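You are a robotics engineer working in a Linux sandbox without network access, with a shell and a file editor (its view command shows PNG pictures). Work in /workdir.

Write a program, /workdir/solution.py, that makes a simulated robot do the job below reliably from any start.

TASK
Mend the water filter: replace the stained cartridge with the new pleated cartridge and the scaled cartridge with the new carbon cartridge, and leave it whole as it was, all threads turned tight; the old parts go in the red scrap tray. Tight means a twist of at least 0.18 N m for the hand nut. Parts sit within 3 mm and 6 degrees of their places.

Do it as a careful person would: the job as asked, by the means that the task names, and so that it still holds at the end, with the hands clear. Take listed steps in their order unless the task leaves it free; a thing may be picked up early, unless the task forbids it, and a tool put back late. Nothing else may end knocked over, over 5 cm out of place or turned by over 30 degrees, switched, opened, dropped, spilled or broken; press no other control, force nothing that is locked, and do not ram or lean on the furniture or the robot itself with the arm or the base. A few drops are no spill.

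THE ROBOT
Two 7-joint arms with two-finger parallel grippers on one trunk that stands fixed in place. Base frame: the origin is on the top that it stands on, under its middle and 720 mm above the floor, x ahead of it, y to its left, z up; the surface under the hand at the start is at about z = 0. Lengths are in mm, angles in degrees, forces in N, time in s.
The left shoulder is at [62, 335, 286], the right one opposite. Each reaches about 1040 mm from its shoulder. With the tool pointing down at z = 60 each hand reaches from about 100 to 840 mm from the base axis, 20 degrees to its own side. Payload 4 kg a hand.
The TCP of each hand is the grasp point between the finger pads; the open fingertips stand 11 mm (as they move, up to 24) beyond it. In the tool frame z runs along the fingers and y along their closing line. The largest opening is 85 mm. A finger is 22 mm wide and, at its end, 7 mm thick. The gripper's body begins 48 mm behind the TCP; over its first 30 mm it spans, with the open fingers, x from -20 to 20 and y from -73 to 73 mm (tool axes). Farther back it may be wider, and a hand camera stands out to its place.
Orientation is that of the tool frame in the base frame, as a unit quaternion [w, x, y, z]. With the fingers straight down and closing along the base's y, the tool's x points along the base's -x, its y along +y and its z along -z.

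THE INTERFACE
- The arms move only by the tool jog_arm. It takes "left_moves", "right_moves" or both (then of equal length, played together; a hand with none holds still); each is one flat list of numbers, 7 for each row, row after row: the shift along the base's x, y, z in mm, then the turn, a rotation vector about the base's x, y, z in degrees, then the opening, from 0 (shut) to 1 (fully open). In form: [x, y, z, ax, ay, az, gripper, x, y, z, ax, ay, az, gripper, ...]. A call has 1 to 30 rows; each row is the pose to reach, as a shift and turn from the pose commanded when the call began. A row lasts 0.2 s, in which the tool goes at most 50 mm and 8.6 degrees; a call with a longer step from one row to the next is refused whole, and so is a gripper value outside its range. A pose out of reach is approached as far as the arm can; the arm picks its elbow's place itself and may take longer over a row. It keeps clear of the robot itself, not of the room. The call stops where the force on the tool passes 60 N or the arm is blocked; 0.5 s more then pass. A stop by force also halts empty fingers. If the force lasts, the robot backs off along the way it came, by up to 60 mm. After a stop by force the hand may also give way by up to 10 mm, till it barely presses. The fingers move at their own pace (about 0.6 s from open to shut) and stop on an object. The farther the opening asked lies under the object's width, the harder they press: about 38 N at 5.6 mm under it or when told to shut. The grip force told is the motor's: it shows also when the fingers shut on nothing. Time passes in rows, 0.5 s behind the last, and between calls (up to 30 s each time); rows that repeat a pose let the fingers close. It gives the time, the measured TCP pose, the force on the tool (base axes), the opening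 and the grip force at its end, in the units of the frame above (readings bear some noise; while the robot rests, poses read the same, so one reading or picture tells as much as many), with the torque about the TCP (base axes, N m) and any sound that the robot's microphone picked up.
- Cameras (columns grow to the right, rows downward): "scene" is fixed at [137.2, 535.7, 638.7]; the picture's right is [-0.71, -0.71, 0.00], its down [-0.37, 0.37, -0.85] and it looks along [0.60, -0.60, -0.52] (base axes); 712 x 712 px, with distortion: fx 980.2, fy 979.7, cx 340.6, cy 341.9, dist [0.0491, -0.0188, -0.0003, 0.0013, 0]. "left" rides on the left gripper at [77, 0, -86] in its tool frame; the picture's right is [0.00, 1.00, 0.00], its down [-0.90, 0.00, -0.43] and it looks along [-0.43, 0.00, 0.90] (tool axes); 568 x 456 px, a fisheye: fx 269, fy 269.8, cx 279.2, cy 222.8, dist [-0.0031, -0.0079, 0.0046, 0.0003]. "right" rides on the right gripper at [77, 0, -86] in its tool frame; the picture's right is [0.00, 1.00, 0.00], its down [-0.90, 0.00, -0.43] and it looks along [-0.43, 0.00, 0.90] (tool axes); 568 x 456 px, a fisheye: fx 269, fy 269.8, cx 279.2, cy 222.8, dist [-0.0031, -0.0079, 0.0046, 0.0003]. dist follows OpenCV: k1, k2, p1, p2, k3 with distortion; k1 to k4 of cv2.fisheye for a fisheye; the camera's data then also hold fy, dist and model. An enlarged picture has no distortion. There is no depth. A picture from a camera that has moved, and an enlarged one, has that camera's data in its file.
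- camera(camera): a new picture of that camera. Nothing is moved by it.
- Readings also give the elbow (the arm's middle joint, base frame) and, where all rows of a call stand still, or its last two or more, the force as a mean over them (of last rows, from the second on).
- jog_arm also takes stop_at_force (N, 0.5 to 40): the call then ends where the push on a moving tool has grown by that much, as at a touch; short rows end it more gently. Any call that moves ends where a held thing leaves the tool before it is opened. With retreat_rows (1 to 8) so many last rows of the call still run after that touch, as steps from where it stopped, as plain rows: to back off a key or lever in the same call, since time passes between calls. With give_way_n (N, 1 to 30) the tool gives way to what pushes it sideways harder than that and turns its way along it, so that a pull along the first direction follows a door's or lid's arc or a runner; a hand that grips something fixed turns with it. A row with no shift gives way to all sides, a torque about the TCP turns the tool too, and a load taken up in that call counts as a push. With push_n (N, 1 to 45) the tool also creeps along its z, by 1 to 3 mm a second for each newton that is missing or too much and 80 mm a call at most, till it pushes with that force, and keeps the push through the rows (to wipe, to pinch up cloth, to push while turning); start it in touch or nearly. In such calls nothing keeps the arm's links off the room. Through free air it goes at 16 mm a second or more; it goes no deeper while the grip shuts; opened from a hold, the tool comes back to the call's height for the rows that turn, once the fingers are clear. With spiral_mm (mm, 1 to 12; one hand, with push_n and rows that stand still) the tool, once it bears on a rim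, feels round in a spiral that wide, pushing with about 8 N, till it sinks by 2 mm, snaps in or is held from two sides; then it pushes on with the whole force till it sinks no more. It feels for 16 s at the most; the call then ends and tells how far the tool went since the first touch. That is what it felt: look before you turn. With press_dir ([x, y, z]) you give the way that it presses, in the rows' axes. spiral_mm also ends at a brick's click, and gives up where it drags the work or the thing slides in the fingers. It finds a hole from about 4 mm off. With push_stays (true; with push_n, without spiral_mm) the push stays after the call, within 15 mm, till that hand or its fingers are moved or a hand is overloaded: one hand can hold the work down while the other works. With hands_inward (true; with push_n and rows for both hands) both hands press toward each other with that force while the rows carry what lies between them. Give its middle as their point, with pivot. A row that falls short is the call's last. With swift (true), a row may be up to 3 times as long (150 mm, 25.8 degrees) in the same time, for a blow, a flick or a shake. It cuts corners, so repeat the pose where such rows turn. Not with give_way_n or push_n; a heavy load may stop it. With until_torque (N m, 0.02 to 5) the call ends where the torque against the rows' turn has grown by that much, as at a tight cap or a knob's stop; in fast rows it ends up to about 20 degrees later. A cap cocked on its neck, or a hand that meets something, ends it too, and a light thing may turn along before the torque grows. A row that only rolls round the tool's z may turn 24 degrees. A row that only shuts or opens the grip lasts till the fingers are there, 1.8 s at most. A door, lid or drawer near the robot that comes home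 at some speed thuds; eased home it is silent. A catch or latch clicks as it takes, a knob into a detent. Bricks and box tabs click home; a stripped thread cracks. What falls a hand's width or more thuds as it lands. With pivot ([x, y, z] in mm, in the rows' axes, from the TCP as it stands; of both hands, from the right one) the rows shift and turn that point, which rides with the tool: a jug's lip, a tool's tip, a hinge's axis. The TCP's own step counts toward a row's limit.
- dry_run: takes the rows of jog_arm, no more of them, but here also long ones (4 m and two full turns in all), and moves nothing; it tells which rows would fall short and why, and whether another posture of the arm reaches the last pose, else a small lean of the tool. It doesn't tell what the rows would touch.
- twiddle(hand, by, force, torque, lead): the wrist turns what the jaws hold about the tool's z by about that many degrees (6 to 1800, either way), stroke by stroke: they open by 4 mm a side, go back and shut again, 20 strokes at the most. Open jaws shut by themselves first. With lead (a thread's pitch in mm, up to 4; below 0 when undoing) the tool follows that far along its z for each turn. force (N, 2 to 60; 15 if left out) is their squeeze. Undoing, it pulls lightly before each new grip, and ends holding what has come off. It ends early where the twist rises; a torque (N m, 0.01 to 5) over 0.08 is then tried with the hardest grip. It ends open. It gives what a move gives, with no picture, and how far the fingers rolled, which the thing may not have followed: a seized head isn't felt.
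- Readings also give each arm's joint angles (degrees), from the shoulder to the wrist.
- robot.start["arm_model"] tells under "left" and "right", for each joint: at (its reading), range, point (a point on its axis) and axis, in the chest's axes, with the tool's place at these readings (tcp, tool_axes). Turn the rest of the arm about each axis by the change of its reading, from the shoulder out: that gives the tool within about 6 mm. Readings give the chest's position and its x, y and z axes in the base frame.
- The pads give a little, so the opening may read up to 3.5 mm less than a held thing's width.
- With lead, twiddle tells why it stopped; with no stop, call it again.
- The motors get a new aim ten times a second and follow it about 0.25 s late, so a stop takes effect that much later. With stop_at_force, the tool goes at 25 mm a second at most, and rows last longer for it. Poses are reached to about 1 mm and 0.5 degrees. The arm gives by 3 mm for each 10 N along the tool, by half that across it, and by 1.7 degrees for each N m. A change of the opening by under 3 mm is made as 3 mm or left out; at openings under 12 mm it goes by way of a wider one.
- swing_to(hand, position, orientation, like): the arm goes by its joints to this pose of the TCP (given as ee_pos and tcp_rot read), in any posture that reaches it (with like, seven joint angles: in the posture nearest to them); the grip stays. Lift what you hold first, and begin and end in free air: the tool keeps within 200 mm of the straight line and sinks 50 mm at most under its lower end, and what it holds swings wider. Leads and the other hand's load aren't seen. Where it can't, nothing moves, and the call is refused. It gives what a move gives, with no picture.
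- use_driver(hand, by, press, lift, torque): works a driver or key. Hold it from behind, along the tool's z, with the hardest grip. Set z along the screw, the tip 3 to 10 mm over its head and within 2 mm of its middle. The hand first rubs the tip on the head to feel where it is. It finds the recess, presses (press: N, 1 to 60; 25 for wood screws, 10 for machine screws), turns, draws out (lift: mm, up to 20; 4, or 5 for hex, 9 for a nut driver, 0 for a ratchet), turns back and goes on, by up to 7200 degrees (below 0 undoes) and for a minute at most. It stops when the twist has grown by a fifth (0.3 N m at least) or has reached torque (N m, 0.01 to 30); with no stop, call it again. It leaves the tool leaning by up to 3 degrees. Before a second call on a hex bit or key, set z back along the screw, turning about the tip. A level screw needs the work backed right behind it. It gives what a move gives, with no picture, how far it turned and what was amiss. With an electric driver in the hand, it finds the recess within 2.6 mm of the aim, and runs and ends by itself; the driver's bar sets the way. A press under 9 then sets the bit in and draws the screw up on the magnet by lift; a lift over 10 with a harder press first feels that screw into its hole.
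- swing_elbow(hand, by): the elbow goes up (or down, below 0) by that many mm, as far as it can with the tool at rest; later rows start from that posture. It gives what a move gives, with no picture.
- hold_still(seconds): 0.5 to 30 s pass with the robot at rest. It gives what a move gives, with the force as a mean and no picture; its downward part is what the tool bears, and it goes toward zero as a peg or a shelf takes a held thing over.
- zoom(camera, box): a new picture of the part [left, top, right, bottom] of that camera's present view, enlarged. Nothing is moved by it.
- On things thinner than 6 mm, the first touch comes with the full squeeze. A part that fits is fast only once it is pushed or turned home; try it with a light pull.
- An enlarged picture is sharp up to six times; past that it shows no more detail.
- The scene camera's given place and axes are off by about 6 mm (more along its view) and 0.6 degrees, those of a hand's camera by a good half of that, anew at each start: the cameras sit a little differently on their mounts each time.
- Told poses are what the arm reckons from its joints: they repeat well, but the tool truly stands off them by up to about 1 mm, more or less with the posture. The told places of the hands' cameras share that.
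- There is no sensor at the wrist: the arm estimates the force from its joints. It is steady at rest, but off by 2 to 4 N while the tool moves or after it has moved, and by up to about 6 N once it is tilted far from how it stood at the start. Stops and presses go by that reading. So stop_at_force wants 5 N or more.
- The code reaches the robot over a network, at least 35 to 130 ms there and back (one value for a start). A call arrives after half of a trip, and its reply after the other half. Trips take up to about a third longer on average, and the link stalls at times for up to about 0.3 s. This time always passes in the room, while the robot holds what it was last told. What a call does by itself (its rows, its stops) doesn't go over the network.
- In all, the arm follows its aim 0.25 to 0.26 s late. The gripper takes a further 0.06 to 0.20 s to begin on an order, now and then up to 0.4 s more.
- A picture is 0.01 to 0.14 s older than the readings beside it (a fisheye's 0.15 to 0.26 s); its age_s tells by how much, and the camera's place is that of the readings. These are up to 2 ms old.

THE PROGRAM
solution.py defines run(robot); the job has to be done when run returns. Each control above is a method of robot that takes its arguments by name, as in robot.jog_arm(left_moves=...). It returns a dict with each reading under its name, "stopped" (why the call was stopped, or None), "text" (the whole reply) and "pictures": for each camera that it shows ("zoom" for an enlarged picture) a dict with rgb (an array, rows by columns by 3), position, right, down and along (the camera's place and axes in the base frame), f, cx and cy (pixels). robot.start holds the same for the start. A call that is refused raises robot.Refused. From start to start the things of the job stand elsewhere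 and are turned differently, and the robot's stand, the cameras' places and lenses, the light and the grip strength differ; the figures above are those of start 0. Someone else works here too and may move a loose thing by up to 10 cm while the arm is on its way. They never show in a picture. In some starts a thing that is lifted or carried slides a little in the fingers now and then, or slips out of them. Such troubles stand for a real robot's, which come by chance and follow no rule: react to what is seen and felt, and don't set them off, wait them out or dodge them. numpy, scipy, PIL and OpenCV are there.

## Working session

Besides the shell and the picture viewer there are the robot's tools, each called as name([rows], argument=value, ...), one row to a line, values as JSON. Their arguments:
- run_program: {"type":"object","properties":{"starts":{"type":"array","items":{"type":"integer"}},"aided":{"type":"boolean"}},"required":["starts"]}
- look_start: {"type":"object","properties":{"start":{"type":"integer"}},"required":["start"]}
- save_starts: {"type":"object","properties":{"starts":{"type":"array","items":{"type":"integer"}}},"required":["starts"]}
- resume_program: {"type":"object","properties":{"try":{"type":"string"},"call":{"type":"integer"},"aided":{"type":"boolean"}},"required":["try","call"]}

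Start 0 reads:
clock: 0.0
left_ee_pos: [334.3, 172.7, 412.1]
left_tcp_rot: [0.0, 0.0, 1.0, 0.0]
left_ft_force: [0.0, 0.1, 0.0]
left_moment: [-0.01, -0.01, -0.03]
left_opening: 85.3
left_grasp_force: 0.1
left_joint angles: [24.0, 0.5, -5.6, 86.8, 0.0, 92.8, 150.4]
left_elbow: [65.0, 334.0, 707.0]
right_ee_pos: [354.5, -125.5, 399.8]
right_tcp_rot: [0.0, 0.0, 1.0, 0.0]
right_ft_force: [0.0, 0.1, -0.1]
right_moment: [-0.01, 0.0, 0.0]
right_opening: 85.3
right_grasp_force: 0.1
right_joint angles: [12.1, 7.5, -26.4, 82.3, 3.3, 91.1, 141.8]
right_elbow: [112.1, -325.0, 703.0]
chest position: [-0.0, -0.1, 285.6]
chest axes: [[1.0, 0.0, 0.0], [0.0, 1.0, 0.0], [0.0, 0.0, 1.0]]
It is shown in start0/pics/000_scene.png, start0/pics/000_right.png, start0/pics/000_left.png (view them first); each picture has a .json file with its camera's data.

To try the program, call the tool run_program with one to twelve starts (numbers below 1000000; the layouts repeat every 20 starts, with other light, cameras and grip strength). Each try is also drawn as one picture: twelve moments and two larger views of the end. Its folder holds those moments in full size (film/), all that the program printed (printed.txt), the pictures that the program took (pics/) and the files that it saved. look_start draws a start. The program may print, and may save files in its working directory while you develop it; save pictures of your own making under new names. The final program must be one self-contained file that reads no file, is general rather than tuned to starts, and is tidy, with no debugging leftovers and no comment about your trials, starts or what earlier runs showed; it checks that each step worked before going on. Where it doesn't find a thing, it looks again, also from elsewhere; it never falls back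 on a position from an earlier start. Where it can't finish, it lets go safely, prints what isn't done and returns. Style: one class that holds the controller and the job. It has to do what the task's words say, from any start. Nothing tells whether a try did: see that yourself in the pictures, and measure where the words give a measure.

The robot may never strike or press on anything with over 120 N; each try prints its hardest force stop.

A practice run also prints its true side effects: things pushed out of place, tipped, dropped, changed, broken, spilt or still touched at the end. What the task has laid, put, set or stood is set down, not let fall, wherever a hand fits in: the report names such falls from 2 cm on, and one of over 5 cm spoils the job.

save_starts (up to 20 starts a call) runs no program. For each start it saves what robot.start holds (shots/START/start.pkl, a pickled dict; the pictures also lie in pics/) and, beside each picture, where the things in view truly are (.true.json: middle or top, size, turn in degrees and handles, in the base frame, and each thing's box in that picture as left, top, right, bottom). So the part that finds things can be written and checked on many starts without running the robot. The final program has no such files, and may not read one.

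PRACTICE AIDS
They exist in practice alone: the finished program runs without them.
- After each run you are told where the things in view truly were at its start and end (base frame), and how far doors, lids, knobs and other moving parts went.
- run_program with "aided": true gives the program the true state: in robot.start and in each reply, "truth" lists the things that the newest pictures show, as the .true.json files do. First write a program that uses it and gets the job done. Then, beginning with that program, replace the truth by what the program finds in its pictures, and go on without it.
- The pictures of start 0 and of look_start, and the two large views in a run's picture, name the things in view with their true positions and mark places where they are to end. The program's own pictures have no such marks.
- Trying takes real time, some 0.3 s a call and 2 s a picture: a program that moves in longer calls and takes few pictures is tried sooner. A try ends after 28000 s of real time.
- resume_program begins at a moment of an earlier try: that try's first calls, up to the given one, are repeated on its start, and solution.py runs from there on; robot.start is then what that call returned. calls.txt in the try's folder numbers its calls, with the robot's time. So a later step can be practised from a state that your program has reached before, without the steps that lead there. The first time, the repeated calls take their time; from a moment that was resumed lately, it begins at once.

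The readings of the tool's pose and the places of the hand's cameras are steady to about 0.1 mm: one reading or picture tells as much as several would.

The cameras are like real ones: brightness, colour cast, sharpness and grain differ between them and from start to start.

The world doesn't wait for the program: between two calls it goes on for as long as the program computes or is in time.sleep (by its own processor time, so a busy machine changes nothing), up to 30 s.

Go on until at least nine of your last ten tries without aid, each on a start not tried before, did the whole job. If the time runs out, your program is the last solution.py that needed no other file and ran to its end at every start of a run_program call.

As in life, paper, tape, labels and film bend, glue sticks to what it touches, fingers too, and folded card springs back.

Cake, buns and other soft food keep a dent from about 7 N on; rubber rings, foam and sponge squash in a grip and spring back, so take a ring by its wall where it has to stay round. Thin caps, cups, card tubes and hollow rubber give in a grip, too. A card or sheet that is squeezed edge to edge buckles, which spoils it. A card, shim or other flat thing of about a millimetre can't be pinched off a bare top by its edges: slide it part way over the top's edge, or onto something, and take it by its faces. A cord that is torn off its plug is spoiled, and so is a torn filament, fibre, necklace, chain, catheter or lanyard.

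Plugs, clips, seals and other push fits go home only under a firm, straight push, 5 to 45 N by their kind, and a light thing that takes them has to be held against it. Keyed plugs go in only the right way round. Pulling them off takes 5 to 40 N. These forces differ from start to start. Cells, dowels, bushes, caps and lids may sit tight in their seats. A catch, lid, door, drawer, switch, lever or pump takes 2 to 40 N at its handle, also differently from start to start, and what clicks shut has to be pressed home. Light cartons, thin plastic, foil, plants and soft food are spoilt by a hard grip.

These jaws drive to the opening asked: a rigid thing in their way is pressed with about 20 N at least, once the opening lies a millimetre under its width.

```bash
cd /workdir; ls -laR . | head -50; cat start0/pics/*.json; nproc; free -g
```

```text
.:
total 16
drwxr-xr-x  4 agent agent 4096 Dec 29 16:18 .
drwxr-xr-x 22 root  root  4096 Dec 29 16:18 ..
drwxr-xr-x  2 agent agent 4096 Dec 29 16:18 pics
drwxr-xr-x  3 agent agent 4096 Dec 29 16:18 start0

./pics:
total 8
drwxr-xr-x 2 agent agent 4096 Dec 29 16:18 .
drwxr-xr-x 4 agent agent 4096 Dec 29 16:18 ..

./start0:
total 12
drwxr-xr-x 3 agent agent 4096 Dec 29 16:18 .
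drwxr-xr-x 4 agent agent 4096 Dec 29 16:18 ..
drwxr-xr-x 2 agent agent 4096 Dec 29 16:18 pics

./start0/pics:
total 1188
drwxr-xr-x 2 agent agent   4096 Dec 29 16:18 .
drwxr-xr-x 3 agent agent   4096 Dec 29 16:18 ..
-rw-r--r-- 1 agent agent    271 Jan  1  1970 000_left.json
-rw-r--r-- 1 agent agent 307543 Jan  1  1970 000_left.png
-rw-r--r-- 1 agent agent    272 Jan  1  1970 000_right.json
-rw-r--r-- 1 agent agent 292753 Jan  1  1970 000_right.png
-rw-r--r-- 1 agent agent    273 Jan  1  1970 000_scene.json
-rw-r--r-- 1 agent agent 585847 Jan  1  1970 000_scene.png
{"position": [258.1, 173.1, 499.0], "right": [0.0008, 1.0, -0.0005], "down": [0.9031, -0.0006, 0.4294], "along": [0.4294, -0.0007, -0.9031], "f": 269.0, "cx": 279.2, "cy": 222.8, "fy": 269.8, "dist": [-0.0031, -0.0079, 0.0046, 0.0003], "model": "fisheye", "age_s": 0.183}{"position": [278.0, -124.6, 487.1], "right": [0.0007, 1.0, -0.0004], "down": [0.9032, -0.0004, 0.4291], "along": [0.4291, -0.0007, -0.9032], "f": 269.0, "cx": 279.2, "cy": 222.8, "fy": 269.8, "dist": [-0.0031, -0.0079, 0.0046, 0.0003], "model": "fisheye", "age_s": 0.231}{"position": [137.2, 535.7, 638.7], "right": [-0.7077, -0.7065, 0.0], "down": [-0.3669, 0.3676, -0.8545], "along": [0.6037, -0.6048, -0.5194], "f": 980.2, "cx": 340.6, "cy": 341.9, "fy": 979.7, "dist": [0.0491, -0.0188, -0.0003, 0.0013, 0], "model": "radial", "age_s": 0.1}2
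               total        used        free      shared  buff/cache   available
Mem:               3           0           3           0           0           3
Swap:              0           0           0
```

View /workdir/start0/pics/000_scene.png

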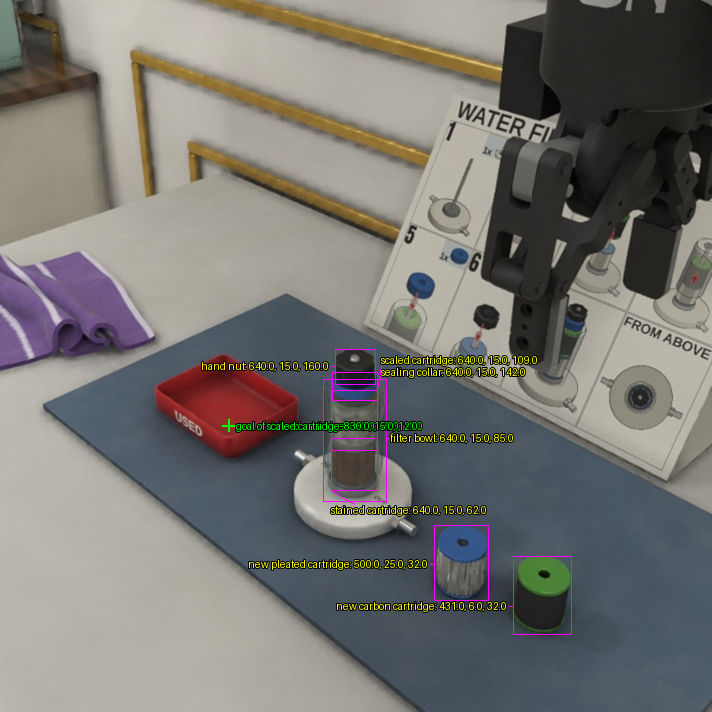

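View /workdir/start0/pics/000_right.png

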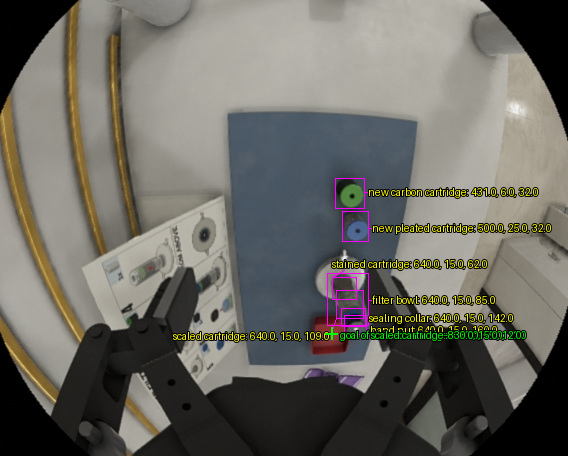

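View /workdir/start0/pics/000_left.png

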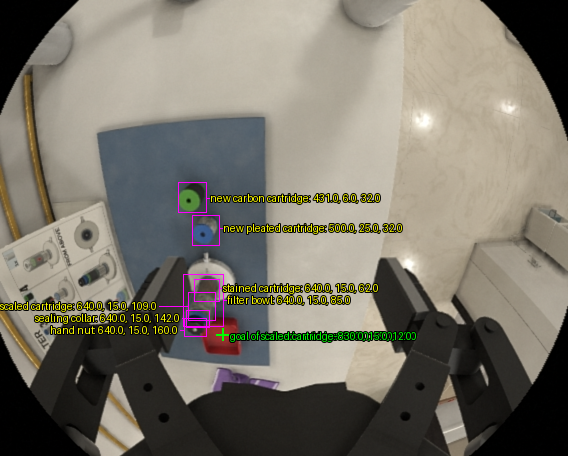

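save_starts(starts=[0,1,2,3,4,5,6,7,8,9,10,11,12,13,14,15,16,17,18,19])

```text
shots/0: start.pkl, pics/000_scene.true.json, pics/000_right.true.json, pics/000_left.true.json
shots/1: start.pkl, pics/000_scene.true.json, pics/000_right.true.json, pics/000_left.true.json
shots/2: start.pkl, pics/000_scene.true.json, pics/000_right.true.json, pics/000_left.true.json
shots/3: start.pkl, pics/000_scene.true.json, pics/000_right.true.json, pics/000_left.true.json
shots/4: start.pkl, pics/000_scene.true.json, pics/000_right.true.json, pics/000_left.true.json
shots/5: start.pkl, pics/000_scene.true.json, pics/000_right.true.json, pics/000_left.true.json
shots/6: start.pkl, pics/000_scene.true.json, pics/000_right.true.json, pics/000_left.true.json
shots/7: start.pkl, pics/000_scene.true.json, pics/000_right.true.json, pics/000_left.true.json
shots/8: start.pkl, pics/000_scene.true.json, pics/000_right.true.json, pics/000_left.true.json
shots/9: start.pkl, pics/000_scene.true.json, pics/000_right.true.json, pics/000_left.true.json
shots/10: start.pkl, pics/000_scene.true.json, pics/000_right.true.json, pics/000_left.true.json
shots/11: start.pkl, pics/000_scene.true.json, pics/000_right.true.json, pics/000_left.true.json
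shots/12: start.pkl, pics/000_scene.true.json, pics/000_right.true.json, pics/000_left.true.json
shots/13: start.pkl, pics/000_scene.true.json, pics/000_right.true.json, pics/000_left.true.json
shots/14: start.pkl, pics/000_scene.true.json, pics/000_right.true.json, pics/000_left.true.json
shots/15: start.pkl, pics/000_scene.true.json, pics/000_right.true.json, pics/000_left.true.json
shots/16: start.pkl, pics/000_scene.true.json, pics/000_right.true.json, pics/000_left.true.json
shots/17: start.pkl, pics/000_scene.true.json, pics/000_right.true.json, pics/000_left.true.json
shots/18: start.pkl, pics/000_scene.true.json, pics/000_right.true.json, pics/000_left.true.json
shots/19: start.pkl, pics/000_scene.true.json, pics/000_right.true.json, pics/000_left.true.json
```

```bash
cd /workdir; ls shots/0 shots/0/pics; cat shots/0/pics/000_scene.true.json; echo; python3 -c "
import pickle
d=pickle.load(open('shots/0/start.pkl','rb'))
for k,v in d.items():
    if k=='pictures':
        for c,p in v.items(): print(c,{a:(b if a!='rgb' else b.shape) for a,b in p.items()})
    else: print(k,repr(v))
"; python3 -c "import cv2,scipy,numpy,sys;print(cv2.__version__,scipy.__version__,numpy.__version__,sys.version)"; pip list 2>/dev/null
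```

```text
shots/0:
pics
start.pkl

shots/0/pics:
000_left.json
000_left.png
000_left.true.json
000_right.json
000_right.png
000_right.true.json
000_scene.json
000_scene.png
000_scene.true.json
{"time_s": 0.0, "things": [{"name": "new pleated cartridge", "centre": [500.0, 25.0, 32.0], "size": [42.0, 42.0, 47.0], "yaw": -177.0, "tilt": 0, "foot_top_z": [8.0, 55.0], "box": [434, 525, 488, 600]}, {"name": "new carbon cartridge", "centre": [431.0, 6.0, 32.0], "size": [42.0, 42.0, 47.0], "yaw": 45.0, "tilt": 0, "foot_top_z": [8.0, 55.0], "box": [513, 556, 571, 634]}, {"name": "filter bowl", "centre": [640.0, 15.0, 85.0], "size": [56.0, 55.0, 109.0], "yaw": -180.0, "tilt": 0, "foot_top_z": [30.0, 139.0], "box": [323, 379, 386, 501]}, {"name": "sealing collar", "centre": [640.0, 15.0, 142.0], "size": [40.0, 40.0, 15.0], "yaw": 180.0, "tilt": 0, "foot_top_z": [135.0, 150.0], "box": [332, 372, 377, 400]}, {"name": "hand nut", "centre": [640.0, 15.0, 160.0], "size": [36.0, 36.0, 20.0], "yaw": -180.0, "tilt": 0, "foot_top_z": [150.0, 169.0], "box": [335, 349, 375, 384]}, {"name": "stained cartridge", "centre": [640.0, 15.0, 62.0], "size": [42.0, 42.0, 47.0], "yaw": -180.0, "tilt": 0, "foot_top_z": [38.0, 85.0], "box": [331, 438, 377, 490]}, {"name": "scaled cartridge", "centre": [640.0, 15.0, 109.0], "size": [42.0, 42.0, 47.0], "yaw": -180.0, "tilt": 0, "foot_top_z": [85.0, 132.0], "box": [331, 390, 377, 450]}, {"name": "red scrap tray", "top": [830.0, 15.0, 12.0], "size": [122.0, 92.0], "yaw": -180.0}]}
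stopped None
text 'clock: 0.0\nleft_ee_pos: [334.3, 172.7, 412.1]\nleft_tcp_rot: [0.0, 0.0, 1.0, 0.0]\nleft_ft_force: [0.0, 0.1, 0.0]\nleft_moment: [-0.01, -0.01, -0.03]\nleft_opening: 85.3\nleft_grasp_force: 0.1\nleft_joint angles: [24.0, 0.5, -5.6, 86.8, 0.0, 92.8, 150.4]\nleft_elbow: [65.0, 334.0, 707.0]\nright_ee_pos: [354.5, -125.5, 399.8]\nright_tcp_rot: [0.0, 0.0, 1.0, 0.0]\nright_ft_force: [0.0, 0.1, -0.1]\nright_moment: [-0.01, 0.0, 0.0]\nright_opening: 85.3\nright_grasp_force: 0.1\nright_joint angles: [12.1, 7.5, -26.4, 82.3, 3.3, 91.1, 141.8]\nright_elbow: [112.1, -325.0, 703.0]\nchest position: [-0.0, -0.1, 285.6]\nchest axes: [[1.0, 0.0, 0.0], [0.0, 1.0, 0.0], [0.0, 0.0, 1.0]]'
clock 0.0
left_ee_pos [334.3, 172.7, 412.1]
left_tcp_rot [0.0, 0.0, 1.0, 0.0]
left_ft_force [0.0, 0.1, 0.0]
left_moment [-0.01, -0.01, -0.03]
left_opening 85.3
left_grasp_force 0.1
left_joint angles [24.0, 0.5, -5.6, 86.8, 0.0, 92.8, 150.4]
left_elbow [65.0, 334.0, 707.0]
right_ee_pos [354.5, -125.5, 399.8]
right_tcp_rot [0.0, 0.0, 1.0, 0.0]
right_ft_force [0.0, 0.1, -0.1]
right_moment [-0.01, 0.0, 0.0]
right_opening 85.3
right_grasp_force 0.1
right_joint angles [12.1, 7.5, -26.4, 82.3, 3.3, 91.1, 141.8]
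right_elbow [112.1, -325.0, 703.0]
chest position [-0.0, -0.1, 285.6]
chest axes [[1.0, 0.0, 0.0], [0.0, 1.0, 0.0], [0.0, 0.0, 1.0]]
scene {'position': array([137.2, 535.7, 638.7]), 'right': array([-0.7077, -0.7065,  0.    ]), 'down': array([-0.3669,  0.3676, -0.8545]), 'along': array([ 0.6037, -0.6048, -0.5194]), 'f': 980.2, 'cx': 340.6, 'cy': 341.9, 'fy': 979.7, 'dist': array([ 0.0491, -0.0188, -0.0003,  0.0013,  0.    ]), 'model': 'radial', 'age_s': 0.1, 'rgb': (712, 712, 3)}
right {'position': array([ 278. , -124.6,  487.1]), 'right': array([ 7.e-04,  1.e+00, -4.e-04]), 'down': array([ 9.032e-01, -4.000e-04,  4.291e-01]), 'along': array([ 4.291e-01, -7.000e-04, -9.032e-01]), 'f': 269.0, 'cx': 279.2, 'cy': 222.8, 'fy': 269.8, 'dist': array([-0.0031, -0.0079,  0.0046,  0.0003]), 'model': 'fisheye', 'age_s': 0.231, 'rgb': (456, 568, 3)}
left {'position': array([258.1, 173.1, 499. ]), 'right': array([ 8.e-04,  1.e+00, -5.e-04]), 'down': array([ 9.031e-01, -6.000e-04,  4.294e-01]), 'along': array([ 4.294e-01, -7.000e-04, -9.031e-01]), 'f': 269.0, 'cx': 279.2, 'cy': 222.8, 'fy': 269.8, 'dist': array([-0.0031, -0.0079,  0.0046,  0.0003]), 'model': 'fisheye', 'age_s': 0.183, 'rgb': (456, 568, 3)}
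arm_model {'left': {'at': [24.03, 0.47, -5.62, 86.78, 0.03, 92.75, 150.38], 'range': [[-175.0, 175.0], [-126.0, 126.0], [-175.0, 175.0], [2.0, 145.0], [-175.0, 175.0], [-117.0, 117.0], [-175.0, 175.0]], 'point': [[60.0, 330.0, -128.3], [62.2, 334.9, 0.0], [66.4, 340.0, 210.4], [64.8, 333.8, 420.8], [242.6, 225.3, 430.8], [334.4, 172.8, 435.9], [334.3, 172.6, 268.4]], 'axis': [[0.0, 0.0, -1.0], [0.4072, 0.9133, 0.0], [0.0075, -0.0033, 1.0], [0.4946, 0.8691, -0.0008], [0.8681, -0.494, 0.048], [0.4946, 0.8691, -0.0003], [-0.0002, -0.0003, -1.0]], 'slides': [False, False, False, False, False, False, False], 'tcp': [334.3, 172.6, 126.4], 'tool_axes': [[-1.0, 0.0004, 0.0002], [0.0004, 1.0, -0.0003], [-0.0002, -0.0003, -1.0]]}, 'right': {'at': [12.08, 7.46, -26.35, 82.29, 3.29, 91.05, 141.82], 'range': [[-175.0, 175.0], [-126.0, 126.0], [-175.0, 175.0], [2.0, 145.0], [-175.0, 175.0], [-117.0, 117.0], [-175.0, 175.0]], 'point': [[60.0, -330.0, -128.3], [61.1, -335.3, 0.0], [89.2, -335.8, 208.6], [111.9, -325.1, 417.6], [271.8, -191.2, 421.7], [355.0, -125.6, 423.6], [354.8, -125.5, 256.1]], 'axis': [[0.0, 0.0, 1.0], [-0.2093, 0.9778, 0.0], [-0.127, -0.0272, -0.9915], [-0.6179, 0.7841, 0.0576], [-0.7859, -0.6181, -0.0178], [-0.6182, 0.7861, 0.0002], [0.0006, 0.0002, 1.0]], 'slides': [False, False, False, False, False, False, False], 'tcp': [354.7, -125.6, 114.1], 'tool_axes': [[-1.0, 0.0, 0.0006], [0.0, 1.0, -0.0002], [-0.0006, -0.0002, -1.0]]}}
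4.12.0 1.16.1 2.3.5 3.13.15 (main, Aug  5 2026, 12:25:43) [GCC 15.3.0]
```

```bash
cd /workdir; mkdir -p tmp; python3 -c "
import cv2,numpy as np
for k in range(0,20,10):
  ims=[cv2.resize(cv2.imread(f'shots/{i}/pics/000_scene.png'),(400,400),interpolation=cv2.INTER_AREA) for i in range(k,k+10)]
  for i,im in enumerate(ims): cv2.putText(im,str(i+k),(5,25),0,0.9,(0,255,255),2)
  cv2.imwrite(f'tmp/m{k}.png',np.vstack([np.hstack(ims[:5]),np.hstack(ims[5:])]))
"
```

```text
(no output)
```

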